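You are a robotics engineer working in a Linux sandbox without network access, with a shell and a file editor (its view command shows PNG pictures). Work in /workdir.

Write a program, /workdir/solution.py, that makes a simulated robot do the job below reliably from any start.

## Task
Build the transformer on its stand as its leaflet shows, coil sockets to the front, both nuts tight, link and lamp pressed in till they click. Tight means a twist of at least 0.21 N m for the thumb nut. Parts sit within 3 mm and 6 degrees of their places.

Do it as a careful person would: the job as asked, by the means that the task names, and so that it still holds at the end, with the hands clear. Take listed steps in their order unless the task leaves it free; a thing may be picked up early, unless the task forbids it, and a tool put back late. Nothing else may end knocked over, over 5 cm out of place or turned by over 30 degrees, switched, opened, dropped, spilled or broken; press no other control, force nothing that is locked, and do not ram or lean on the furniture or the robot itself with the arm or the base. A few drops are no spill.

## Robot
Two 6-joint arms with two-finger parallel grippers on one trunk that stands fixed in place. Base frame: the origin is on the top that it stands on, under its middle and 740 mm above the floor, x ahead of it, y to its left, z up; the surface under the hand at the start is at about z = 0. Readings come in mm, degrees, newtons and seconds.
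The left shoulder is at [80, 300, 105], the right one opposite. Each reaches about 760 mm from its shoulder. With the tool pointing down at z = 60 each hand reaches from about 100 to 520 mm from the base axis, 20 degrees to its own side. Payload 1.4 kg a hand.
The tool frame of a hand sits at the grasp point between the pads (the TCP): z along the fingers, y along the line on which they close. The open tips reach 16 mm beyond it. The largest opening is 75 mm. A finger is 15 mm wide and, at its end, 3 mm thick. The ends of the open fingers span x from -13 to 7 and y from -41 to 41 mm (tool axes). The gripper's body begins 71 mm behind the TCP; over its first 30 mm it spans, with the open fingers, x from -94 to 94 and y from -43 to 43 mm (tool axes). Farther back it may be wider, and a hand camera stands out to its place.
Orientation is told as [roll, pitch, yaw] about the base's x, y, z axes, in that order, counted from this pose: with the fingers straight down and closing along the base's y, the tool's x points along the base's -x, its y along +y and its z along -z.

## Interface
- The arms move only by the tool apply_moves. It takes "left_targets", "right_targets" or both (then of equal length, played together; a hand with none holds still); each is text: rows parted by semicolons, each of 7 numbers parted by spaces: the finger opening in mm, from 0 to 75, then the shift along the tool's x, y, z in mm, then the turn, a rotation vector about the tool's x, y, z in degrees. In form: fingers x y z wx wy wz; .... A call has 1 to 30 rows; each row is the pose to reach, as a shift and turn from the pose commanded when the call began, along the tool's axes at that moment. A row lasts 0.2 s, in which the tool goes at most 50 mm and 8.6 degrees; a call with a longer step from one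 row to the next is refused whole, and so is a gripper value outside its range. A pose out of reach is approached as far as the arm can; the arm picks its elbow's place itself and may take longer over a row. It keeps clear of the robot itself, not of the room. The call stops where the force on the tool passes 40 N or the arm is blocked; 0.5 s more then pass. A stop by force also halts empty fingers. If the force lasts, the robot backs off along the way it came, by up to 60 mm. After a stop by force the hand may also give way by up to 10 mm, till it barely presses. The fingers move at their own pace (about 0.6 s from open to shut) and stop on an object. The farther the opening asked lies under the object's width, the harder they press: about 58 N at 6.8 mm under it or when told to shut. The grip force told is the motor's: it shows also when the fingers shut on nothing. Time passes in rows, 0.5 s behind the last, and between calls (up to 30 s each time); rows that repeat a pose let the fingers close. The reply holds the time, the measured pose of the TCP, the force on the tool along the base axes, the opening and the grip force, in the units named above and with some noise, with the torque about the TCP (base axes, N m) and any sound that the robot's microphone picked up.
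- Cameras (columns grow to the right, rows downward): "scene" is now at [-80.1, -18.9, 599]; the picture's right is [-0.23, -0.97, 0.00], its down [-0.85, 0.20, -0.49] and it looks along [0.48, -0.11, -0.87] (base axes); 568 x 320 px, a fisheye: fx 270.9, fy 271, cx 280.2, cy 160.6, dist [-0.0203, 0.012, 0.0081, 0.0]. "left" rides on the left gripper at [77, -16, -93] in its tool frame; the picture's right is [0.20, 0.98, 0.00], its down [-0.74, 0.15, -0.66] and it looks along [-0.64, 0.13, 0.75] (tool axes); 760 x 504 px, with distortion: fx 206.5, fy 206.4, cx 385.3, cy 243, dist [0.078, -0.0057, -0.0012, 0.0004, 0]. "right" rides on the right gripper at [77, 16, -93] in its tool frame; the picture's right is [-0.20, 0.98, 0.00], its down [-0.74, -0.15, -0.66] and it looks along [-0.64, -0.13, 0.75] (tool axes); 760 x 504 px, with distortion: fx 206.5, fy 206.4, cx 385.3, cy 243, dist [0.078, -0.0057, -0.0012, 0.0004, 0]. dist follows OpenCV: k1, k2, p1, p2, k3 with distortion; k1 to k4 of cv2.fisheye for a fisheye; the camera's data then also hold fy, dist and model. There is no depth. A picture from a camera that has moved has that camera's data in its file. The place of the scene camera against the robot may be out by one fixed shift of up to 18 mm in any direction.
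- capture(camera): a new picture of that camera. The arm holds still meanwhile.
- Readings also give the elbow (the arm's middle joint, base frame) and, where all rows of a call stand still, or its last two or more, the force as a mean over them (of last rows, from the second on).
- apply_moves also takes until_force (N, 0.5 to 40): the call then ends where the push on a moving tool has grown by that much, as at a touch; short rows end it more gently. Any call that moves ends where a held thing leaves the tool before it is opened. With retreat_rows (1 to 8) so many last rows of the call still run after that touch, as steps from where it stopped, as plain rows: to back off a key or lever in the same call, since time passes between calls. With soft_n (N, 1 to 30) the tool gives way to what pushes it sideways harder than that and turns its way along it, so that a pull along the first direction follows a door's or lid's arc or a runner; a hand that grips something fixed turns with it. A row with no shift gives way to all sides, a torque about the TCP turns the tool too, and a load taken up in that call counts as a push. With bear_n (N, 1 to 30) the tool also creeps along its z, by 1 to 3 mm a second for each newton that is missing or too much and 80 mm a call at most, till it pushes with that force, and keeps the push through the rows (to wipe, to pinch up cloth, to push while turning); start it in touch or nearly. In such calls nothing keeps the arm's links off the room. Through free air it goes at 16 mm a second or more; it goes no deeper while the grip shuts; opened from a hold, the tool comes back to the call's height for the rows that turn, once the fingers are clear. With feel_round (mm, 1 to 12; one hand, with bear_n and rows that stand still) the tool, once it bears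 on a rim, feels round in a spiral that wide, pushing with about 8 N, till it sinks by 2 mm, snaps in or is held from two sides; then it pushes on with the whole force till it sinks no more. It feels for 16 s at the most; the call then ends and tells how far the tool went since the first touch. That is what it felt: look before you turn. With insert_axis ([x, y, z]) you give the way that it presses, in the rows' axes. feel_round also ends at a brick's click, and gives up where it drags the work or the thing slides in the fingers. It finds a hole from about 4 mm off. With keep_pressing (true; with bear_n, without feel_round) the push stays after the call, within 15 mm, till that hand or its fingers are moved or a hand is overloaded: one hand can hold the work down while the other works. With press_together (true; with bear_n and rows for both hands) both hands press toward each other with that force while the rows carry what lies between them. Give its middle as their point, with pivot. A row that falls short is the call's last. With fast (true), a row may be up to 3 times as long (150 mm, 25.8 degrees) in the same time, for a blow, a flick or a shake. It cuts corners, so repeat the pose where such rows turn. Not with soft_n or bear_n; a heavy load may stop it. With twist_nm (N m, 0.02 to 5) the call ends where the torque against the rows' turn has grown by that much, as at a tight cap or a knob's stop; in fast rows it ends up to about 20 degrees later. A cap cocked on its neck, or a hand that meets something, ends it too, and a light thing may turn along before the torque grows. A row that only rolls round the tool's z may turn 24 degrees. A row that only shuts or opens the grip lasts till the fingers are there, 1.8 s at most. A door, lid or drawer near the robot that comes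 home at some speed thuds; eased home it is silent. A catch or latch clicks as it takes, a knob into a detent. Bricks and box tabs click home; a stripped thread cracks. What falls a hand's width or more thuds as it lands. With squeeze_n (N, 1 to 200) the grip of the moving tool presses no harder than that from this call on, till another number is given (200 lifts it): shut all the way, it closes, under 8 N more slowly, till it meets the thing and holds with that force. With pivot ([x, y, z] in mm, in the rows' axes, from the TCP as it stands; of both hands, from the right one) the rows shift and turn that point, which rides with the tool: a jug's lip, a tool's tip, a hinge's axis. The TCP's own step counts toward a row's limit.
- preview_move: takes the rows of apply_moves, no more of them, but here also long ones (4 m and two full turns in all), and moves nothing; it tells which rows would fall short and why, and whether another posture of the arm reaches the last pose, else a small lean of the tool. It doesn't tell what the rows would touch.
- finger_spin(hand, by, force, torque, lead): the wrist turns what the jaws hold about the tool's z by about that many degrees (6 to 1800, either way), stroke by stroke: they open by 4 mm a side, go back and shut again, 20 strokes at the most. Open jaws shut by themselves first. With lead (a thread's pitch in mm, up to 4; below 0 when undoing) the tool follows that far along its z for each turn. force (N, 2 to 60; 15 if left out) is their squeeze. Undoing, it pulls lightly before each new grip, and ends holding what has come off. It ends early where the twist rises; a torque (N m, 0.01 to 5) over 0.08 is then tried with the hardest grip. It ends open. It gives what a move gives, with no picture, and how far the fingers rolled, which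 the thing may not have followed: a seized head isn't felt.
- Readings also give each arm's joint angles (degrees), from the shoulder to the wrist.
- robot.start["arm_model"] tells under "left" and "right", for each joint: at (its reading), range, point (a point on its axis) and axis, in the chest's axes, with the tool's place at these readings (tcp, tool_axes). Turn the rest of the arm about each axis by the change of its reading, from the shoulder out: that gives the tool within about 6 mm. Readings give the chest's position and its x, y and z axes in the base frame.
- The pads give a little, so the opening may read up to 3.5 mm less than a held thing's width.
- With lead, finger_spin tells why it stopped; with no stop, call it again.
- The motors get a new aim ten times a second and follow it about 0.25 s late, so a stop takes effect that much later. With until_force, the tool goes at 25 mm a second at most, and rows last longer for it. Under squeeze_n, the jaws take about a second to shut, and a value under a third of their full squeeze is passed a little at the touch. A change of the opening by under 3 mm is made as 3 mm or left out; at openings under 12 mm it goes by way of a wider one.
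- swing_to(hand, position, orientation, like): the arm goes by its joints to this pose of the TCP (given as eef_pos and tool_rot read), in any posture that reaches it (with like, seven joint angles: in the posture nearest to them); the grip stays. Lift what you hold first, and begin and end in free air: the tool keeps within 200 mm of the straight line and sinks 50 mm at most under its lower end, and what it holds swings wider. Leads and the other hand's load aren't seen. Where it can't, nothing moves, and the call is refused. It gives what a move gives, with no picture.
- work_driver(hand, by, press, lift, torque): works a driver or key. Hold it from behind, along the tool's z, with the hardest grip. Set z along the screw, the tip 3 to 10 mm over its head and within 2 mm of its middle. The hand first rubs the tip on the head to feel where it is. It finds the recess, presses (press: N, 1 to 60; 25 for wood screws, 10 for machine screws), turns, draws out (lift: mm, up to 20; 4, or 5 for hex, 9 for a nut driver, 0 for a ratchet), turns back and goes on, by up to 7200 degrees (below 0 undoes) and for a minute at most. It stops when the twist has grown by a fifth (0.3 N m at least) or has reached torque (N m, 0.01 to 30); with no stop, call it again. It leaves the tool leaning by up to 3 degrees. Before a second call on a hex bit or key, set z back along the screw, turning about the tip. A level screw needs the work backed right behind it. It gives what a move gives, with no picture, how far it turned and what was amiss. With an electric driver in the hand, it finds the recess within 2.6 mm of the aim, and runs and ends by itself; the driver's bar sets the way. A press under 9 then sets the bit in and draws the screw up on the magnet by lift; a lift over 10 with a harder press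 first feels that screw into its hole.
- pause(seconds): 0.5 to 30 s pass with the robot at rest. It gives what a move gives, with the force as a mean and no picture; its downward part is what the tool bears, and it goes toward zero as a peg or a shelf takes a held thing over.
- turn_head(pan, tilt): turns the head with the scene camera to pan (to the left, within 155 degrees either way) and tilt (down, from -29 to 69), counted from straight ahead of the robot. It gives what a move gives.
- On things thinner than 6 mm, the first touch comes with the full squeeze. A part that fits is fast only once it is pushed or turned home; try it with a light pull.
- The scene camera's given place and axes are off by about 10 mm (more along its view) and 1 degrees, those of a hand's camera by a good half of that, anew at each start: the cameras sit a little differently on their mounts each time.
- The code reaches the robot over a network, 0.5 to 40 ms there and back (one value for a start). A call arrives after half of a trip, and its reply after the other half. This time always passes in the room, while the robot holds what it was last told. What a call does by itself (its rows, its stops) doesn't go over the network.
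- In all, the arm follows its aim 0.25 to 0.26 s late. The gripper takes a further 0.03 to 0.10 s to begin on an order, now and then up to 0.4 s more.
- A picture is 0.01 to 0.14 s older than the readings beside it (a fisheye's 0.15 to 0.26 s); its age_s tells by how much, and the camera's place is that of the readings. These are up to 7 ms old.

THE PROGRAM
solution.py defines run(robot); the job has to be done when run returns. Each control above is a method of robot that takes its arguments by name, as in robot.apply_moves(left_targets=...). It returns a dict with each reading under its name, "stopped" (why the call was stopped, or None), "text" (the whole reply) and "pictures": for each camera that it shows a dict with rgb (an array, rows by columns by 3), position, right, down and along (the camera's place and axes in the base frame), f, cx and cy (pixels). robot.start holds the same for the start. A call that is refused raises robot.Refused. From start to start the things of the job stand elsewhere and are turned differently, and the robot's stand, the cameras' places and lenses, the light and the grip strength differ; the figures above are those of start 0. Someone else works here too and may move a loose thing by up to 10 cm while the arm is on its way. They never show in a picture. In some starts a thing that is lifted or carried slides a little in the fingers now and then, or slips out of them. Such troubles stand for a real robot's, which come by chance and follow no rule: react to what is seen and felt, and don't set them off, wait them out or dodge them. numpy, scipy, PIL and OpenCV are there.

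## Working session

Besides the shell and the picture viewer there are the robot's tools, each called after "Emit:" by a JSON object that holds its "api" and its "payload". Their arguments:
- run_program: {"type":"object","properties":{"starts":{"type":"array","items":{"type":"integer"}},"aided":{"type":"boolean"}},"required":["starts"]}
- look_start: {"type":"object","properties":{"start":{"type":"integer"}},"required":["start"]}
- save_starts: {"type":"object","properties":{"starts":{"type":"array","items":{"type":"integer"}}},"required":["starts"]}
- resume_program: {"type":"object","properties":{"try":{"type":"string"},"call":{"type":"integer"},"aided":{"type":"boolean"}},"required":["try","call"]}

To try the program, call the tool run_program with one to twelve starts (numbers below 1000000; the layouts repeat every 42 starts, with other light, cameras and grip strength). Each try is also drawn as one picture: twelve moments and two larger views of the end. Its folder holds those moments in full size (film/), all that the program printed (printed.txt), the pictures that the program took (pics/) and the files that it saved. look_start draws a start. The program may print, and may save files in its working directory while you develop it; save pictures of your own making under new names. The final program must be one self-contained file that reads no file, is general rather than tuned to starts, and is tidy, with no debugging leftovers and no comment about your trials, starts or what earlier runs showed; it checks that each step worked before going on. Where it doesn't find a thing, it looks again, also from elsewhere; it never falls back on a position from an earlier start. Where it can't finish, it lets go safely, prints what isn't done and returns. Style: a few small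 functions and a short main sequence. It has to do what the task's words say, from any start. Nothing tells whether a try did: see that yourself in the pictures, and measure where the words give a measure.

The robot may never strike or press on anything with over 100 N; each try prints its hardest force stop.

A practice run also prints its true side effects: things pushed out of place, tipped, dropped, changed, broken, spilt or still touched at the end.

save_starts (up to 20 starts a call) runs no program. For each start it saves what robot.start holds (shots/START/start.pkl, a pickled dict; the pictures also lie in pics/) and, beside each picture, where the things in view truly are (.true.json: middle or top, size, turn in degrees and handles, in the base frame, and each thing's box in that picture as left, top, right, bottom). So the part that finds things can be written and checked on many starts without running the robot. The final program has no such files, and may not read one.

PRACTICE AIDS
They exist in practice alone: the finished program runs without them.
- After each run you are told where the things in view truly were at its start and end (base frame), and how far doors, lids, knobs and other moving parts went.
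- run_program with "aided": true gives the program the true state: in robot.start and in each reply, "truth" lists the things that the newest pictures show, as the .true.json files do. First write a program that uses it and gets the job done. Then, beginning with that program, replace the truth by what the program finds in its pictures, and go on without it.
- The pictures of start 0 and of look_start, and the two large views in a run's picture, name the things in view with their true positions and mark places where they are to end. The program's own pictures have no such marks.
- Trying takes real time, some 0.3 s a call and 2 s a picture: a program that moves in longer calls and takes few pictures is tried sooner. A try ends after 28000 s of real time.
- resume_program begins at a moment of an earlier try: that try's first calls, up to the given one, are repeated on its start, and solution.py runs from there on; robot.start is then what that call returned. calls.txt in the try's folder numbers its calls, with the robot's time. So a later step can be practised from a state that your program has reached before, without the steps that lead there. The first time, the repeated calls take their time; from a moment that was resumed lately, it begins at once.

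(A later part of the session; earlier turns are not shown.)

```bash
cd /workdir && sed -n 1000,1450p solution.py
```

```text
        fingers = [(FINGER_SHAPE, hand @ np.diag([1, s, 1, 1]) @ shift(y=self.width / 2)) for s in pm(1)]
        return fingers + [(PALM_SHAPE, hand)]

    def see_grip(self, view, others):
        """Measure how the held thing lies in the fingers, where it may have slid. Returns whether it was made out."""
        tool, group = view.pose @ inv(self.model.mount()), [(self.held.shape, inv(self.grip))]
        sliding = np.outer(*[np.r_[tool[Z, :3] * [1, 0, 1], 0, 0, 0]] * 2)
        doubt = narrow = self.grip_doubt + spread(.15, .1, .15, .1, .3, .1) + sliding / 2
        fit = align(view, group, tool, doubt, others)
        wider = narrow + 25 * sliding + [spread(0, 0, 0, 0, 3, 0), spread(2.5, .5, 2.5, 1.5, 4, 1)]
        for wide in wider if fit.share < .5 else []:
            slid = align(view, group, tool, wide, others, 3)
            if slid.share > fit.share + .08 and (slid.pose - tool)[Z, 3] < 4:
                fit, doubt = slid, wide
        if fit.share > .3:
            self.grip, self.grip_doubt = self.grip @ inv(fit.pose) @ tool, inv(inv(doubt) + fit.information / 10)
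        view.add_rider(self.held.shape, inv(view.pose) @ tool @ inv(self.grip))
        return fit.share > .3

    def body(self):
        points = hand_points(self.width if self.held else self.opening)
        return np.vstack([points, apply(inv(self.grip), np.vstack(self.held.shape.skins))]) if self.held else points

    def detours(self, goal, count):
        """Random ways to the goal over raised postures, each as its corners."""
        for _ in range(count):
            rise = RNG.uniform(0, 90, 2) * RNG.integers(2, size=2)
            ends = self.model.joints(above(self.model.tool(np.array([self.aim, goal])), rise))
            lift = RNG.normal([0, -1, 0, 0, 0, 0], [.2, .3, .5, .5, .1, .1], (2, 6)) * RNG.uniform(0, 35, (2, 1))
            between = np.linspace(*ends, 101)[[RNG.integers(30), -1 - RNG.integers(30)]]
            if joint_room(self.side, ends).min() > min(1.5, joint_room(self.side, self.aim) - .2):
                yield [ends[0], *np.clip(between + lift, LIMITS[0] + 6, LIMITS[1] - 6), ends[1], goal]

    def hazard(self, corners, body, terrain):
        """How near a way passes to the obstacles and the joints' stops. It may begin in touch with them."""
        q = self.paced(corners, 9.)
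        points, room = with_wrist(body, self.model.tool(q), q), joint_room(self.side, q)
        penalty = terrain.penalty(points) + 3 * (points[..., Z].min(1) < 50) + 5 * (room < 5) + 1000 * (room < 1)
        penalty[np.cumprod(penalty >= 1000) > 0] = 100
        return penalty.sum() + 1e4 * (penalty.max() >= 1000)

    def route(self, goal, terrain):
        """The corners of a clear way to the goal: straight if it can be, else over raised postures."""
        body, routes, best = self.body()[::2], [[goal]], (np.inf, None)
        for count in (60, 200, 400):
            routes += self.detours(goal, count)
            lengths = [abs(np.diff([self.aim] + corners, axis=0)).max(1).sum() / 8 for corners in routes]
            for length, corners in sorted(zip(lengths, routes), key=first):
                if length < best[0]:
                    best = min(best, (length + self.hazard(corners, body, terrain), corners), key=first)
            if best[0] < 1e4:
                return best[1]
        raise Failed(f"the {self.side} arm has no clear way")

    def travel(self, goal, terrain):
        corners = self.route(goal, terrain)
        self.go(np.vstack([self.paced(corners), goal]), fade=True)
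        self.fix = EYE


# ---------------------------------------------------------------- the things of the job

PAD = np.array([(x, 0, z) for x in np.arange(-19.5, 7) for z in np.arange(-19.5, 16) if x > .9 * z - 20])


class Hold:
    """Grips (tool poses on a shape) for pinches given as (centre, closing axis); slight grips cost more."""

    def __init__(self, shape, rests, width, pinches, clearance=10, cost=0):
        self.width, self.opening, self.hand = width, width + clearance, hand_points(width + clearance)
        across = {X: turn(Z, 90), Y: EYE, Z: turn(X, 90)}
        depths = shift(z=-np.array([0, 4, 8, 10.5, 12.5, 14.5, 17]))
        ways = turn(Y, np.arange(0, 360, 7.5))[:, None, None] @ turn(Z, [[0], [180]]) @ depths
        grips = np.vstack([shift(*centre) @ across[axis] @ ways.reshape(-1, 4, 4) for centre, axis in pinches])
        near = hand_points(width + 4)[::2]
        grips = grips[[shape.depth(apply(T, near)).min() > .9 for T in grips]]
        touch = np.array([shape.depth(apply(T, PAD + [0, width / 2 - .8, 0])) < 0 for T in grips])
        centres = touch @ PAD / (touch.sum(1, keepdims=True) + 1e-9)
        firm = (touch * norm(PAD - centres[:, None], axis=-1)).sum(1) ** (1 / 3)
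        lever = abs(apply(grips, centres[:, None])[:, 0] - shape.middle)[:, Y] * abs(grips[:, X, Y])
        clear = np.any([apply(rest @ grips, near[::2])[..., Z].min(1) > .8 for rest in rests], 0)
        keep = clear & (firm > .42 * firm.max())
        self.grips, self.costs = grips[keep], (cost + 25 * (1 - firm / firm.max()) + (lever / 8) ** 2)[keep]

    def matches(self, width):
        return -4.5 < width - self.width < 3


class Thing:
    """A part goes to its place on its mate. It comes down over the last entry mm and must fit span mm to either side.

    It stands proud by so many mm till it is screwed or pressed home. Its rests are the attitudes in which it can be
    found, the usual one first. It looks the same after each of its turns.
    """

    def __init__(self, name, shape, rests=UPRIGHT, mate=None, place=EYE, holds=(), turns=(0, 180),
                 entry=0., span=0., proud=0., mass=0.):
        self.name, self.shape, self.mate, self.place = name, shape, mate, place
        self.entry, self.span, self.proud = entry, span, proud
        self.rests, self.turns = [above(resting(shape, rest), rest[Z, 3]) for rest in rests], turn(Z, turns)
        self.weight = np.array([0, 0, 9.81 * mass])
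        self.holds = [Hold(shape, [rest @ T for rest in self.rests for T in self.turns[:2]], *hold) for hold in holds]
        self.lose(None)

    def lose(self, near, views=()):
        """Forget where it is. It was last near that pose, and these pictures were taken since."""
        self.pose, self.last_seen, self.views, self.seated = None, near, list(views), False

    def target(self):
        return (self.mate.pose if self.mate.seated else self.mate.target()) @ self.place

    def levelled(self):
        """Its pose when seated, without the errors in height and tilt, which its support rules out."""
        return self.target() @ twist(untwist(inv(self.target()) @ self.pose) * [1, 1, 0, 0, 0, 1])


class Nut(Thing):
    """A thumb nut, with the arm and grip that turn it, the angle of its facets and the bias in its measured height.

    One that lies hub up is first stood on its rim, where the hand can bring it only with a slight lean.
    """

    def __init__(self, name, stand, y):
        rests, turns = turn(Y, [0, 90, 96, 180]), np.arange(0, 360, 15).reshape(2, -1).T.ravel()
        holds = [(30, [((0, 0, 7.5), Y)])]
        super().__init__(name, NUT, rests, stand, shift(0, y, 117.5), holds, turns, entry=16.5, proud=8, mass=.05)
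        self.arm, self.grip, self.angle, self.bias = None, None, 0., 0.


def make_coil(colour, core, y):
    rests, holds = UPRIGHT + ON_END + ON_FACE[:1] + UPSIDE_DOWN, [(48, [((0, 0, 42), X), ((0, 0, 42), Y)])]
    return Thing(colour + " coil", coil_shape(colour), rests, core, shift(0, y, 20), holds, [0],
                 entry=50, span=14, mass=.22)


def make_plug(name, shape, rests, mate, pins, height, upright_hold):
    """A plug is held by its ends, at that height over its pins' tips, or else from its top to its foot."""
    holds = [(30, [((0, 0, height), Y)]), (30, [((0, 0, height), Y)], 6, 15), (*upright_hold, 8, 15)]
    return Thing(name, shape, rests, mate, shift(SOCKET_X, 0, SOCKET_TOP - pins), holds, entry=pins, span=9.5, proud=4)


def parts_list(stand):
    """The parts in the order of the leaflet."""
    core = Thing("core", CORE, UPRIGHT + ON_FACE[:1], stand, shift(z=15.5),
                 [(20, [((0, LEG_Y, 60), Y), ((0, 0, 10), X)])], entry=5.5, span=30, mass=.55)
    red, blue = make_coil("red", core, LEG_Y), make_coil("blue", core, -LEG_Y)
    yoke = Thing("yoke", YOKE, UPRIGHT, stand, shift(z=85.5), [(20, [((0, 0, 10), X)])], span=20, mass=.27)
    bar = Thing("clamp bar", BAR, UPRIGHT, stand, shift(z=105.5), [(24, [((0, y, 6), X) for y in (0, 30, 55)])],
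                entry=28.5, span=POST_Y, mass=.13)
    nuts = Nut("left nut", stand, POST_Y), Nut("right nut", stand, -POST_Y)
    link = make_plug("link", LINK, ON_FACE[:1] + [shift(z=5.5)] + ON_END[:1], red, 15, 26,
                     (21, [((5, y, 25.5), Z) for y in (-10, -4, -2, 0, 2, 4, 10)]))
    lamp = make_plug("lamp", LAMP, ON_FACE[:1] + ON_END[:1], blue, 13.2, 22.5,
                     (18.3, [((6, y, 22.35), Z) for y in (-13, -10, 10, 13)]))
    return [core, red, blue, yoke, bar, *nuts, link, lamp]


# ---------------------------------------------------------------- the bench and what is known about it

WITHIN_REACH = np.array([330, 0]), (200, 500)


class Cell:
    """What is known about the bench, and the arms that work on it."""

    def __init__(self, robot):
        self.robot, self.stand, self.holder = robot, Thing("stand", STAND), Thing("holder", HOLDER)
        self.parts = parts_list(self.stand)
        self.things = [self.stand, self.holder] + self.parts
        self.snaps = []
        self.arms = {side: Arm(robot, side, self.snaps) for side in ("right", "left")}
        self.ground, self.bench = robot_ground(dict.fromkeys(self.arms, EYE)), {}
        self.litter = self.bare = np.zeros(MAP_SIZE, np.uint8)

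    def find_stand(self):
        picture = self.robot.start["pictures"]["scene"]
        for pan in (-15, -45, 20, None):
            view = View(picture, given_pose(picture))
            view.table = bench_colour(view)
            rating, T = search([view], STAND, UPRIGHT, [], *WITHIN_REACH, self.ground, np.arange(-45, 46, 5), 8)
            if rating > .2:
                self.stand.pose, self.stand.seated = shift(*T[:2, 3]) @ turn(Z, untwist(T)[5]), True
                self.ground = np.maximum(self.ground, boards(self.litter, self.bare, T))
                return
            if pan is not None:
                self.robot.turn_head(pan=pan, tilt=58)
                picture = self.robot.capture(camera="scene")["pictures"]["scene"]
        raise Failed("the stand is nowhere in sight")

    def known(self, *left_out, seated=(True, False)):
        return [(t.shape, t.pose) for t in self.things
                if t.pose is not None and t not in left_out and t.seated in seated]

    def terrain(self, *left_out, floor=0, turn_of=None):
        """The obstacles as they are, or as they will be when a certain part has its turn."""
        due = [t for t in self.parts[:self.parts.index(turn_of)] if not t.seated] if turn_of else []
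        things = self.known(*left_out, *due) + [(t.shape, t.target()) for t in due]
        return Terrain(np.maximum(self.ground, floor), things, self.litter)

    def look(self, arm, rounds=1):
        """A picture from the hand, which also tells where the hand is and how it holds what it holds."""
        view = arm.capture()
        view.table = self.bench[arm.side] = self.bench[arm.side] if arm.side in self.bench else bench_colour(view)
        view.grip_seen = arm.held and arm.see_grip(view, self.known())
        doubt = arm.model.doubt(arm.q) * (6 if arm.held else 2 * rounds)
        if len(arm.model.sightings) < 2:
            view.pose, doubt = onto_green(view, self.stand.pose, doubt / 3), doubt / 12
        view.located = arm.locate(view, self.known(seated=[True]), self.known(seated=[False]), doubt, rounds)
        if not view.located:
            view.pose = arm.camera()
        return view

    def track(self, view, thing, slide, least=.35, discoloured=.52):
        """Measure anew where a thing is that is known to within so many mm and degrees. Returns whether it was there.

        The least share of its outline that must show is higher where the colours do not agree.
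        """
        others, shape = self.known(thing), thing.shape
        doubt = level_spread(thing.pose, slide, slide, slide / 3, 25 / shape.reach)
        fit = align(view, [(shape, EYE)], thing.pose, doubt, others)
        alike = likeness([view], shape, fit.pose, others)[0]
        if fit.share > (least if alike > (-.11 if shape is LAMP else .1) else discoloured):
            thing.pose = fit.pose
        return thing.pose is fit.pose

    def check(self, arm, thing, slide):
        """Look at a thing that should be near the hand, and give it up as lost if it isn't."""
        view = self.look(arm)
        if not self.track(view, thing, slide, .47 if thing.shape is NUT else .35):
            thing.lose(thing.pose, [view])
            raise Failed(f"the {thing.name} is not where it was")

    def viewpoints(self, arm, target, terrain, lowest=150):
        """Many raised postures that face the target, with their cameras' poses."""
        bearing = np.degrees(np.arctan2(*(target - SHOULDER[arm.side])[1::-1]))
        q = RNG.uniform([bearing - 50, -45, 35, -40, -30, -105], [bearing + 50, 45, 130, 10, 30, 105], (6000, 6))
        q[:, 3] += 180 - q[:, 1] - q[:, 2]
        tools = arm.model.tool(q)
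        over_bench = (abs(tools[:, Z, 3] - lowest - 55) < 55) & (tools[:, X, 3] > 110)
        keep = np.flatnonzero(over_bench & (joint_room(arm.side, q) > 6))[:500]
        keep = keep[terrain.penalty(with_wrist(hand_points(OPEN)[::4], above(tools[keep], -15), q[keep])) == 0]
        return q[keep], tools[keep] @ arm.model.mount()

    def sight(self, arm, cameras, points, near=300):
        """How well each camera pose would show each point, from 0 to 1."""
        local = apply(inv(cameras), points)
        shown = View(self.robot.start["pictures"][arm.side], EYE, arm.riders()).shows(local)[1]
        return shown * np.minimum(1, near ** 2 * cameras[:, None, Z, 3] / norm(local, axis=-1) ** 3)

    def area(self):
        return self.stand.pose[:3, 3] - [30, 0, 0], (290, 340)

    def survey(self, arm, count):
        """Look at the stand and the bench round it from postures that also teach the most about the arm."""
        terrain = self.terrain(floor=90)
        q, cameras = self.viewpoints(arm, self.stand.pose[:3, 3], terrain)
        cells = Chart(*self.area(), 30, 0).points.reshape(-1, 3)
        stand, bench = (self.sight(arm, cameras, points) for points in (apply(self.stand.pose, STAND.corners), cells))
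        stand = stand.mean(1) ** .5 * (stand > 0).mean(1) ** 3
        unseen, views = np.ones(len(cells)), []
        while len(views) < count + 6 and sum(view.located for view in views) < count:
            lesson = np.linalg.slogdet(arm.model.doubt(q) / Calibration.NOISE.diagonal())[1] if views else 30
            gain = (lesson + 4) * stand + 50 * (bench * unseen).mean(1) * bool(views) - abs(q - arm.q).max(1) / 60
            best = gain.argmax()
            self.move(arm, q[best], terrain)
            views.append(self.look(arm, 3))
            unseen, stand[best] = unseen * (1 - .8 * bench[best]), 0
        views = arm.calibrate(views, self.stand.pose)
        if len(views) < 4:
            arm.model = Calibration(arm.side, arm.model.given_mount)
            raise Failed(f"the {arm.side} hand's camera does not find the stand")
        return views

    def peek(self, points, weights=1.):
        """A picture from the posture, of either arm, that shows the weighted points best."""
        terrain, options, weights = self.terrain(floor=75), [], weights * np.ones(len(points))
        for arm in self.arms.values():
            q, cameras = self.viewpoints(arm, weights @ points / weights.sum(), terrain, 110)
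            gain = self.sight(arm, cameras, points, 150) @ weights * RNG.uniform(.6, 1, len(q))
            options += [(gain.max(), arm, q[gain.argmax()])] if len(q) else []
        _, arm, q = max(options, key=first)
        self.move(arm, q, terrain)
        return self.look(arm)

    def find(self, thing, rests, views, centre, half, tries=8):
        """Search the pictures for a thing, and take more while it isn't clearly seen. Returns whether it was found."""
        cells, examined = Chart(centre, half, 25, 0).points.reshape(-1, 3), []
        cells = cells[(self.ground.ravel()[cells_of(cells)] == 0) & (cells[:, X] > 30)]
        ground = raised(self.ground, [apply(self.stand.pose, STAND.solids[0][1])])
        for _ in range(tries):
            rating, T = search(views, thing.shape, rests, self.known(), centre, half, ground) if views else (0, None)
            earlier = [r for r, place in examined if rating > .1 and norm(T[:3, 3] - place) < 30]
            if max(rating, np.mean(earlier + [rating])) > SURE - .08 * len(earlier):
                thing.pose = T
                return True
            if rating > .1 and len(earlier) < 2:
                examined.append((rating, T[:3, 3]))
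                views.append(self.peek(apply(T, thing.shape.corners)))
            else:
                unseen = np.prod([1 - .8 * view.clearness(cells, self.known()) for view in views], 0)
                views.append(self.peek(cells, unseen ** 2))
        return False

    def in_place(self, view, thing, **shares):
        """Whether a picture shows the thing sitting in its place. If it is not even near it, it is lost."""
        place = thing.pose = above(thing.target(), thing.proud)
        if self.track(view, thing, 2.5, **shares):
            off = untwist(inv(place) @ thing.pose)
            allowed = np.array([2.6 if thing.entry else 1.7, 3, 3.5]) * (1 + thing.proud / 2)
            thing.seated = all([norm(off[:2]), abs(off[Z]), norm(off[3:])] < allowed)
            if thing.seated:
                thing.pose = above(place, np.clip(off[Z], -thing.proud, 0)) if thing.proud else thing.levelled()
        else:
            thing.lose(place)
        return thing.seated

    def holding(self, thing):
        return next((arm for arm in self.arms.values() if arm.held is thing), None)

    def find_if_lost(self, thing):
        """Look at the thing's place if it may have fallen in, then round where it was last, then everywhere."""
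        last, views, areas = thing.last_seen, list(thing.views), [self.area()]
        if thing.pose is not None or self.holding(thing):
            return
        if last is not None:
            areas.insert(0, (last[:3, 3], 140, 4))
            for _ in range(2 if thing.mate.seated and norm((last - thing.target())[:2, 3]) < 30 else 0):
                if thing.pose is None:
                    views.append(self.peek(apply(thing.target(), thing.shape.corners)))
                    self.in_place(views[-1], thing, least=.42, discoloured=.55)
        rests = thing.rests + [above(rest, PLATE_TOP) for rest in thing.rests]
        if thing.pose is None and not any(self.find(thing, rests, views, *area) for area in areas):
            raise Failed(f"the {thing.name} is nowhere in sight")

    def map_ground(self, views):
        bases = dict.fromkeys(SHOULDER, EYE) | {side: a.model.base(a.model.numbers) for side, a in self.arms.items()}
        cluttered, self.bare = clutter(views, self.known())
        self.ground = np.maximum(robot_ground(bases), boards(cluttered, self.bare, self.stand.pose))
        self.litter = cv2.dilate(cv2.morphologyEx(cluttered, cv2.MORPH_OPEN, disc(8)), disc(6))

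    def park(self, arm, terrain):
        goal = PARKED * MIRRORED[arm.side]
        if abs(arm.q - goal).max() > 5:
            arm.travel(goal, terrain)

    def move(self, arm, q, terrain):
        for other in self.arms.values():
            if other is not arm:
                self.park(other, terrain)
        arm.travel(q, terrain)

    def travel(self, arm, tool):
        self.move(arm, arm.model.joints(tool), self.terrain())


# ---------------------------------------------------------------- choosing a hand and a grip

LIFT, STANDOFF, EASY = 45., 12., 60.
LEANS = shift(z=10) @ turn(X, [0, -10, 10]) @ shift(z=-10)
Plan = namedtuple("Plan", "cost arm hold grip lean pose direct")


def push(tools, force):
    """A downward force that leans a little the way the fingers point, which spares the soft wrist."""
    return force * (tools[..., :3, Z] * [.25, .25, 0] - EYE[Z, :3])


def effort(arm, hand, stages, grips, terrain, force=0.):
    """Cost of following a thing through each series of poses (rows) in each grip (columns), given the hand's points.

    At the first pose of a series the hand pushes down with that force; the last pose is in free air.
    """
    tools = stages[:, None] @ grips[:, None]
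    cost, ok = np.full(tools.shape[:2], np.inf), tools[:, :, 0, Z, Z] < -.15
    tools = tools[ok]
    q = arm.model.joints(tools)
    pushing = [q[:, :1] + arm.give(q[:, :1], push(tools[:, :1], force))] if force else []
    room, stretch = joint_room(arm.side, np.concatenate([q] + pushing, 1)).min(-1), np.exp((40 - q[:, 0, 2]) / 10)
    own = 10 * (1 + tools[:, 0, Z, Z]) + 25 * np.exp(-room.clip(0) / 8) + stretch * (10 + 40 * (tools[:, 0, Z, 3] > 60))
    own += sum(14 * np.exp(-(abs(q - trouble).max(-1).min(-1) / 12) ** 2) for trouble in arm.troubles)
    own[room < 2] = np.inf
    for k in np.array_split(np.flatnonzero(room >= 2), 1 + len(q) // 100):
        own[k] += terrain.penalty(with_wrist(hand, tools[k, :-1], q[k, :-1])).max(-1, initial=0)
    cost[ok] = np.where(own < 1000, own, np.inf)
    return cost


def lifted(poses):
    return np.stack([poses, above(poses, 25), above(poses, LIFT)], 1)


def arrival(arm, thing, hold, grips, terrain, slack=0.):
    """Cost of putting a thing in its place, for each of its turns (rows) in each grip (columns)."""
    stages = above(thing.target(), slack + np.array([thing.proud, thing.entry + STANDOFF]))
    return effort(arm, hold.hand, stages @ thing.turns[:, None], grips, terrain)


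def free_spots(cell, thing, count=200):
    """Poses in which the thing could be put down on a bare part of the bench."""
    n, usual = 20 * count, abs(thing.last_seen[Z, :3] @ thing.rests[0][Z, :3]) > .9 > -thing.last_seen[Z, Z]
    rests = thing.rests[:1] if usual else [rest for rest in thing.rests if rest[Z, Z] > -.9]
    places = RNG.uniform((140, -420), (450, 200), (n, 2))
    spots = shift(*places.T) @ turn(Z, RNG.uniform(0, 360, n)) @ RNG.choice(rests, n) @ RNG.choice(thing.turns[:2], n)
    points = apply(above(spots, 1.1), np.vstack(thing.shape.skins)[::3])
    bare = cell.bare.ravel()[cells_of(points)].mean(1) > .9
    return spots[bare & (cell.terrain(thing).penalty(points) == 0) & (points[..., Z].min(1) < 5)][:count]


def via(arm, hold, spots, costs, terrain):
    """For each spot, the cost and number of the best grip there, given the grips' costs elsewhere."""
    least, grips, ups = np.zeros(len(spots)), np.zeros(len(spots), int), spots[:, Z, :3].round()
    for up in np.unique(ups, axis=0):
        good, k = np.argsort(np.where(hold.grips[:, :3, Z] @ up < -.55, costs, np.inf))[:40], (ups == up).all(1)
        total = effort(arm, hold.hand, lifted(spots[k]), hold.grips[good], terrain) + costs[good]
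        least[k], grips[k] = total.min(1), good[total.argmin(1)]
    return least, grips


def onward(cell, thing, spots):
    """For each spot, what it will cost to take the thing from there to its place."""
    terrain, hold = cell.terrain(thing, turn_of=thing), thing.holds[0]
    return np.min([via(arm, hold, spots, arrival(arm, thing, hold, hold.grips, terrain).min(0) + hold.costs, terrain)[0]
                   for arm in cell.arms.values()], 0)


def pickups(arm, hold, poses, terrain):
    """For each grip: the least cost of taking a thing up, and with which lean and as which of its like poses."""
    cost = np.vstack([effort(arm, hold.hand, lifted(poses), hold.grips @ lean, terrain) + hold.costs + 20 * (k > 0)
                      for k, lean in enumerate(LEANS)])
    lean, turned = np.divmod(cost.argmin(0), len(poses))
    return arm, hold, cost.min(0), LEANS[lean], poses[turned]


def plan(cell, thing, terrain, direct=True):
    """The best way to pick a thing up, for its place or else for a spot where it can be given a new grip."""
    plans, thing.last_seen = [], thing.pose
    picks = [pickups(*way, thing.pose @ thing.turns, terrain) for way in product(cell.arms.values(), thing.holds)]
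    for arm, hold, cost, leans, poses in picks if direct else []:
        put = arrival(arm, thing, hold, hold.grips, terrain)
        total = cost + put.min(0)
        k = total.argmin()
        last = thing.turns[put[:, k].argmin()]
        plans.append(Plan(total[k], arm, hold, last @ hold.grips[k], leans[k], poses[k] @ inv(last), True))
    if not any(p.cost < EASY for p in plans):
        spots = free_spots(cell, thing)
        rest = np.minimum(onward(cell, thing, spots), 500)
        for arm, hold, cost, leans, poses in picks:
            cost, grips = via(arm, hold, spots, cost, terrain)
            k = grips[(cost + rest).argmin()]
            plans.append(Plan((cost + rest).min(), arm, hold, hold.grips[k], leans[k], poses[k], False))
    best = min(plans, key=first)
```

```bash
cd /workdir && sed -n 1450,1900p solution.py
```

```text
    best = min(plans, key=first)
    return best


# ---------------------------------------------------------------- picking and placing

TIPS = np.array([6., 0, 16])


def touches(point, yaws, tilts):
    """Tool poses that set the fingertips on a point from above."""
    return pose(point) @ turn(Z, yaws) @ turn(Y, -tilts) @ DOWN @ pose(-TIPS)


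def cheapest(costs, complaint):
    """The arm and the index of the least of the costs that are given for each arm."""
    arm = min(costs, key=lambda arm: costs[arm].min())
    if not np.isfinite(costs[arm].min()):
        raise Failed(complaint)
    return arm, np.unravel_index(costs[arm].argmin(), costs[arm].shape)


def drag_clear(cell, thing):
    """Press on a thing that lies too close to something else for any grip, and drag it into the open."""
    opening, force, start, terrain = 6, 15, thing.pose, cell.terrain(thing)
    points = apply(start, np.vstack(thing.shape.skins))
    top = points[points[:, Z] > points[:, Z].max() - 2]
    yaws, tilts = np.mgrid[0:360:15, 5:36:5].reshape(2, -1)
    grips = touches(top[norm(top - top.mean(0), axis=1).argmin()], yaws, tilts)
    ways = pose(ring(0, 0, 45, 0)[:, None] * np.linspace(0, 1, 4)[:, None])
    crowding = terrain.penalty(apply(above(ways[:, 1:], 3), points)).sum(1, keepdims=True)
    hand, stages = hand_points(opening), np.concatenate([ways, above(ways[:, -1:], LIFT)], 1)
    costs = {arm: effort(arm, hand, stages, grips, terrain, force) + crowding + (tilts / 10) ** 2
             for arm in cell.arms.values()}
    thing.lose(start)
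    arm, (way, k) = cheapest(costs, f"the {thing.name} is out of reach")
    arm.opening, arm.lever, thing.pose = opening, TIPS, start
    cell.travel(arm, above(grips[k], 35))
    cell.check(arm, thing, 3)
    goal = thing.pose @ inv(start) @ grips[k]
    thing.lose(start)
    arm.settle(above(goal, 5), 1, TIPS[None])
    arm.go(arm.line(goal, 3), free=False)
    arm.bear(push(goal, force))
    arm.go(arm.line(ways[way, -1] @ goal, 3), free=False)
    arm.relax()
    arm.rise(35)


def pick(cell, thing, direct):
    """Take a thing up. Returns the arm that holds it."""
    way = plan(cell, thing, cell.terrain(thing), direct)
    if not np.isfinite(way.cost):
        drag_clear(cell, thing)
        raise Failed(f"the {thing.name} had no room for a grip")
    arm, tool = way.arm, way.grip @ way.lean
    arm.plan, arm.opening, thing.pose = way, way.hold.opening, way.pose
    cell.travel(arm, above(thing.pose @ tool, LIFT))
    cell.check(arm, thing, 3)
    arm.settle(above(thing.pose @ tool, 24), 2)
    cell.check(arm, thing, 1.5)
    arm.settle(above(thing.pose @ tool, 1.5))
    arm.settle(thing.pose @ tool, .8)
    arm.grip = inv(thing.pose) @ arm.tool() @ inv(way.lean)
    arm.grip_doubt = spread(1.2, .6, 1.2, 1, 2, 1) + spread(0, .1, 0, .6, 0, 0) * untwist(way.lean)[3] ** 2
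    arm.fingers(0)
    if not arm.holds():
        raise Failed(f"the fingers missed the {thing.name}")
    arm.held, thing.pose = thing, None
    arm.load, arm.lever = thing.weight, apply(inv(arm.grip), thing.shape.middle[None])[0]
    arm.rise(max(LIFT, thing.entry + 6))
    cell.look(arm)
    cell.snaps.clear()
    return arm


def line_up(cell, arm, height):
    """Bring the held thing to that height over its place, as the camera sees it."""
    thing = arm.held
    for k in range(4):
        view = cell.look(arm)
        if not view.grip_seen:
            arm.plan = arm.plan._replace(direct=False)
            raise Failed(f"the {thing.name} is not to be seen in the fingers")
        if thing.mate is not cell.stand and cell.track(view, thing.mate, .5):
            thing.mate.pose = thing.mate.levelled()
        goal, ends = above(thing.target(), height) @ arm.grip, apply(inv(arm.grip), box([0], pm(thing.span), [0]))
        miss = apply(arm.tool(), ends) - apply(goal, ends)
        if k and norm(miss * [1, 1, .5], axis=1).max() < .5:
            return
        arm.settle(goal, .4 if k else 1.5, ends)
        if k and norm(miss, axis=1).max() < 3:
            return


def lower(arm, goal, rest=0., widest=5):
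    """Go down till rest mm over the goal, circling with a light push where it sticks. Returns whether it got there."""
    radius = 0
    aim = left = arm.tool()[Z, 3] - goal[Z, 3]
    while True:
        left = min(left, arm.tool()[Z, 3] - goal[Z, 3])
        if left < rest + 2.2 and aim < rest - 1:
            return True
        if left - aim < 3.5:
            aim = max(aim - 6, left - 6.5, rest - 2)
            arm.go(arm.line(above(goal, aim), 3), free=False)
        elif radius < widest:
            radius, aim = radius + 1, left - 3 - radius / 2
            arm.go(arm.joints(pose(ring(0, 0, radius + .5, aim, 8)) @ goal), free=False)
        else:
            return False


def let_go(arm):
    arm.relax()
    arm.held.pose, arm.held = arm.tool() @ inv(arm.grip), None
    arm.fingers(arm.plan.hold.opening)


def put_down(cell, arm):
    """Put the held thing on a free spot, if possible on one from which it is easy to take to its place."""
    thing, terrain = arm.held, cell.terrain()
    spots = free_spots(cell, thing, 400)
    cost = np.min([effort(arm, arm.plan.hold.hand, lifted(above(spots, gap)), arm.grip[None], terrain)[:, 0] + 200 * gap
                   for gap in (2.5, 8, 16)], 0)
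    if not np.isfinite(cost).any():
        raise Failed(f"there is no room to put the {thing.name} down")
    spot = spots[(cost + np.minimum(onward(cell, thing, spots), 500)).argmin()]
    cell.travel(arm, above(spot, LIFT) @ arm.grip)
    cell.look(arm)
    arm.settle(above(spot, 8) @ arm.grip, 2)
    lower(arm, spot @ arm.grip, widest=0)
    let_go(arm)
    arm.rise(28)
    cell.check(arm, thing, 3)


def suits(cell, arm):
    """Whether the grip, as it has turned out, lets the held thing go to its place."""
    cost = arrival(arm, arm.held, arm.plan.hold, arm.grip[None], cell.terrain(), 1)[:, 0]
    arm.grip = arm.held.turns[cost.argmin()] @ arm.grip
    return cost.min() < arm.plan.cost + 40


def insert(cell, arm):
    """Carry the held thing to its place and lower it as far as it goes by itself."""
    thing = arm.held
    cell.travel(arm, above(thing.target(), thing.entry + STANDOFF) @ arm.grip)
    for attempt in range(5):
        line_up(cell, arm, max(thing.entry, 2) + 3)
        goal = thing.target() @ arm.grip
        entered = lower(arm, goal, thing.proud, 5 if thing.entry else 0)
        off = (arm.tool() - goal)[:3, 3]
        if entered if thing.entry else off[Z] < 4 + attempt and norm(off[:2]) < 1.5 + attempt / 3:
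            return
        arm.go(arm.line(above(goal, thing.entry + 7)))
    arm.plan = arm.plan._replace(direct=False)
    raise Failed(f"the {thing.name} does not go into its place")


def set_in(cell, arm):
    """Put the held thing in its place, back off and see that it sits there."""
    thing = arm.held
    insert(cell, arm)
    let_go(arm)
    thing.pose = above(thing.target(), thing.proud)
    arm.rise(28)
    if not cell.in_place(cell.look(arm), thing, discoloured=.35):
        raise Failed(f"the {thing.name} is not seen to sit in its place")


def press_home(cell, plug):
    """Press on both ends of a plug with the fingertips, harder and harder till it clicks."""
    opening, top = 19, plug.shape.solids[0][1][:, Z].max()
    yaws, tilts = np.mgrid[-36:37:6, 25:55:2.5].reshape(2, -1)
    grips, terrain = touches((-1, 0, top), yaws, tilts), cell.terrain(plug)
    hand, stages = hand_points(opening), lifted(plug.target()[None])
    costs = {arm: effort(arm, hand, stages, grips, terrain, 24)[0] + (yaws / 8) ** 2 for arm in cell.arms.values()}
    arm, k = cheapest(costs, f"no hand can press on the {plug.name}")
    arm.opening, arm.lever, goal = opening, TIPS, plug.target() @ grips[k]
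    cell.travel(arm, above(goal, 35))
    for height, play in (25, 2), (7, .8):
        cell.look(arm)
        arm.settle(above(goal, height), play, TIPS[None])
    arm.go(arm.line(goal, 3), free=False)
    for force in range(6, 37, 3):
        if not cell.snaps and (arm.tool() - goal)[Z, 3] > -4 - force / 3:
            arm.bear(push(arm.tool(), force))
    arm.relax()
    arm.rise(35)
    if not cell.snaps:
        plug.lose(plug.pose)
        raise Failed(f"the {plug.name} does not click")
    plug.pose = plug.target()


# ---------------------------------------------------------------- the nuts

PITCH, STROKE = 1.25, 80.
FACET, ACROSS_FACETS = 45, 27.5
IDLE, SNUG, TIGHT = .09, .12, .45


def nut_height(cell, nut):
    """Look how high the nut is over its place. If it is not made out, go by the turns that it was given."""
    fit = align(cell.look(nut.arm), [(NUT, EYE)], nut.pose, spread(.2, .2, 2, .1, .1, .1), cell.known(nut))
    return (fit.pose[Z, 3] - nut.bias if fit.share > .38 else nut.pose[Z, 3]) - nut.target()[Z, 3]


def choose_turning_grip(cell, nut):
    """An arm and an upright grip with room for whole strokes."""
    hold, terrain = nut.holds[0], cell.terrain(nut)
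    tilts = np.degrees(np.arccos(-hold.grips[:, Z, Z].clip(-1, 1)))
    grips, costs = hold.grips[tilts < 47], (hold.costs + (tilts / 8) ** 2)[tilts < 47]
    moments = [*product((0, nut.proud), (0, STROKE / 2, STROKE)), (28, 0)]
    stages = [above(nut.target(), height) @ turn(Z, -angle) for height, angle in moments] @ nut.turns[:, None]
    efforts = {arm: effort(arm, hold.hand, stages, grips, terrain) + costs for arm in cell.arms.values()}
    nut.arm, (turned, k) = cheapest(efforts, f"no hand can turn the {nut.name}")
    nut.grip = above(nut.turns[turned] @ grips[k], 1)


def reach_nut(cell, nut):
    arm, tool = nut.arm, nut.pose @ nut.grip
    arm.opening = nut.holds[0].opening
    cell.travel(arm, above(tool, 20))
    cell.look(arm)
    arm.settle(above(tool, 14), 2)
    arm.settle(tool)


def roll(nut, angle, free=True):
    """Turn the hand about the post till it is so many degrees clockwise of its grip. Returns the twist it feels."""
    arm = nut.arm
    now = -untwist(inv(nut.pose) @ arm.fix @ arm.model.tool(arm.aim) @ inv(nut.grip))[5]
    tools = nut.pose @ turn(Z, -np.linspace(now, angle, int(abs(angle - now) / 7) + 2)[1:]) @ nut.grip
    arm.go(arm.joints(tools), free)
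    if free and apart(arm.tool(), tools[-1])[0] > 2.5:
        arm.settle(tools[-1], 1.5)
    return arm.reply[arm.side + "_ft_torque"][Z] - IDLE


def grasp(nut, squeeze=200):
    nut.arm.fingers(0, squeeze)
    if not nut.holds[0].matches(nut.arm.width):
        if (nut.pose - nut.target())[Z, 3] > nut.proud - PITCH:
            nut.lose(nut.pose)
        raise Failed(f"the fingers missed the {nut.name}")


def release(nut, turned):
    nut.pose = above(nut.pose, -PITCH * turned / 360)
    nut.arm.fingers(nut.holds[0].opening)


def spin(nut):
    """A quick stroke with a light grip. Returns the twist at its end."""
    grasp(nut, 25)
    felt = roll(nut, STROKE, free=False)
    release(nut, STROKE)
    roll(nut, 0)
    return felt


def run_down(cell, nut, clearance=.7):
    """Spin the nut down to just over the bar, which one nut alone would lever off the yoke."""
    fall, fresh = PITCH * STROKE / 360, nut.arm is None
    if fresh:
        choose_turning_grip(cell, nut)
        nut.pose = above(nut.target(), nut.proud)
    reach_nut(cell, nut)
    if fresh:
        nut.bias = nut_height(cell, nut) - nut.proud
    for _ in range(6):
        gap = nut_height(cell, nut)
        nut.pose, last = above(nut.target(), gap), gap < 2.2
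        for _ in range(min(12, round((gap - clearance) / fall) - (0 if last else 3))):
            if spin(nut) > .08 and last:
                break
        if last:
            return nut.arm.rise(20)
    raise Failed(f"the {nut.name} does not run down its post")


def grip_facets(nut):
    """Shut the fingers hard where the knurl is narrowest, since elsewhere they roll off it."""
    for _ in range(7):
        roll(nut, nut.angle)
        grasp(nut)
        if nut.arm.width < ACROSS_FACETS:
            return
        release(nut, 0)
        nut.angle = (nut.angle + FACET / 7) % FACET
    grasp(nut)


def tighten(cell, nut, limit):
    """Turn the nut in small steps till it takes that twist. Returns the degrees that it gave."""
    step, total = 2 if limit > SNUG else 6, 0
    reach_nut(cell, nut)
    while total < 720:
        grip_facets(nut)
        for angle in np.arange(nut.angle + step, STROKE, step):
            felt = roll(nut, angle, free=False)
            if felt > limit:
                break
        nut.arm.relax()
        release(nut, angle - nut.angle)
        total, nut.angle = total + angle - nut.angle, angle % FACET
        if felt > limit:
            nut.arm.rise(20)
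            return total
    raise Failed(f"the {nut.name} does not get tight")


# ---------------------------------------------------------------- the job

def recover(cell):
    """After a mishap: note what was dropped and where, free the fingers of whatever isn't carried, and go up."""
    for arm in cell.arms.values():
        if arm.held and not arm.holds():
            arm.held.lose(arm.tool() @ inv(arm.grip))
            arm.held = None
        if arm.opening == 0 and not arm.held:
            arm.relax()
            arm.fingers(min(OPEN, max(arm.width + 8, arm.last_opening)))
        arm.aim, arm.way, arm.sag = arm.q, np.zeros(6), np.zeros(6)
        arm.load = arm.held.weight if arm.held else np.zeros(3)
        if arm.tool()[Z, 3] < 170:
            arm.troubles.append(arm.q)
            arm.rise(max(30, arm.held.entry + 6 if arm.held else 0))


def persist(step, cell, *details, tries=10):
    """Carry out a step, and take it up again after each mishap."""
    for arm in cell.arms.values():
        arm.troubles.clear()
    for attempt in range(tries):
        try:
            if attempt:
                recover(cell)
            return step(cell, *details)
        except (*MISHAPS, cell.robot.Refused) as mishap:
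            print(f"Mishap: {mishap}.")
            reason = mishap
    raise Failed(reason)


def get_bearings(cell):
    """Find the stand, calibrate each arm that can work at it, find the parts and map the bench."""
    cell.find_stand()
    views = []
    for side, arm in list(cell.arms.items()):
        if norm((cell.stand.pose[:3, 3] - SHOULDER[side])[:2]) < 590:
            with suppress(Failed):
                views += persist(Cell.survey, cell, arm, 7, tries=3)
                continue
        cell.park(cell.arms.pop(side), cell.terrain(floor=75))
    if not cell.arms:
        raise Failed("neither hand's camera finds the stand")
    cell.map_ground(views)
    cell.find(cell.holder, cell.holder.rests, views, *cell.area(), 3)
    for part in cell.parts:
        cell.find(part, part.rests[:2 if part.shape is LINK else 1], views, *cell.area())
    for part in cell.parts:
        with suppress(Failed):
            cell.find_if_lost(part)
    cell.map_ground(views)


def bring_within_reach(cell, thing):
    """Move a part now if the transformer is going to be in the way of picking it up."""
    cell.find_if_lost(thing)
    if thing.pose is not None:
        later = plan(cell, thing, cell.terrain(thing, turn_of=thing)).cost
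        if later < 80 or plan(cell, thing, cell.terrain(thing), False).cost > later - 15:
            return
    put_down(cell, cell.holding(thing) or pick(cell, thing, False))


def install(cell, thing):
    """Take a part to its place, by way of a free spot if it needs a new grip."""
    for _ in range(4):
        arm = cell.holding(thing) or pick(cell, thing, True)
        if arm.plan.direct and suits(cell, arm):
            return set_in(cell, arm)
        put_down(cell, arm)
    raise Failed(f"no grip on the {thing.name} suits its place")


def assemble(cell, part):
    """Install a part. A nut is then run down its post, a plug pressed home."""
    cell.find_if_lost(part)
    if not part.seated:
        install(cell, part)
    if part.proud:
        (run_down if part.shape is NUT else press_home)(cell, part)


def clamp(cell, nuts):
    """Tighten the nuts in turn till neither gives any more."""
    for nut in nuts:
        persist(tighten, cell, nut, SNUG)
    for _ in range(6):
        if max(persist(tighten, cell, nut, TIGHT) for nut in nuts) < 11:
            return
    raise Failed("the nuts keep giving")


def withdraw(cell):
    """Put down whatever is still held, and take the hands clear."""
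    recover(cell)
    for arm in cell.arms.values():
        if arm.held:
            put_down(cell, arm)
    for arm in cell.arms.values():
        cell.park(arm, cell.terrain())


def build(cell, to_do):
    """The steps of the leaflet. Each is struck off the list when it is done."""
    core, red, blue, yoke, bar, left_nut, right_nut, link, lamp = cell.parts
    get_bearings(cell)
    for part in bar, link, lamp:
        persist(bring_within_reach, cell, part)
    for part in core, red, blue, yoke, bar, left_nut, right_nut:
        persist(assemble, cell, part)
        to_do.remove(part.name)
    clamp(cell, [right_nut, left_nut])
    to_do.remove("tightening")
    for part in link, lamp:
        persist(assemble, cell, part)
        to_do.remove(part.name)


def run(robot):
    cell = Cell(robot)
    to_do = [part.name for part in cell.parts] + ["tightening"]
    try:
        build(cell, to_do)
        print("The transformer is built.")
    except (*MISHAPS, robot.Refused) as reason:
        print(f"Giving up: {reason}. Not done: {', '.join(to_do)}.")
    with suppress(Failed):
        persist(withdraw, cell, tries=3)
```

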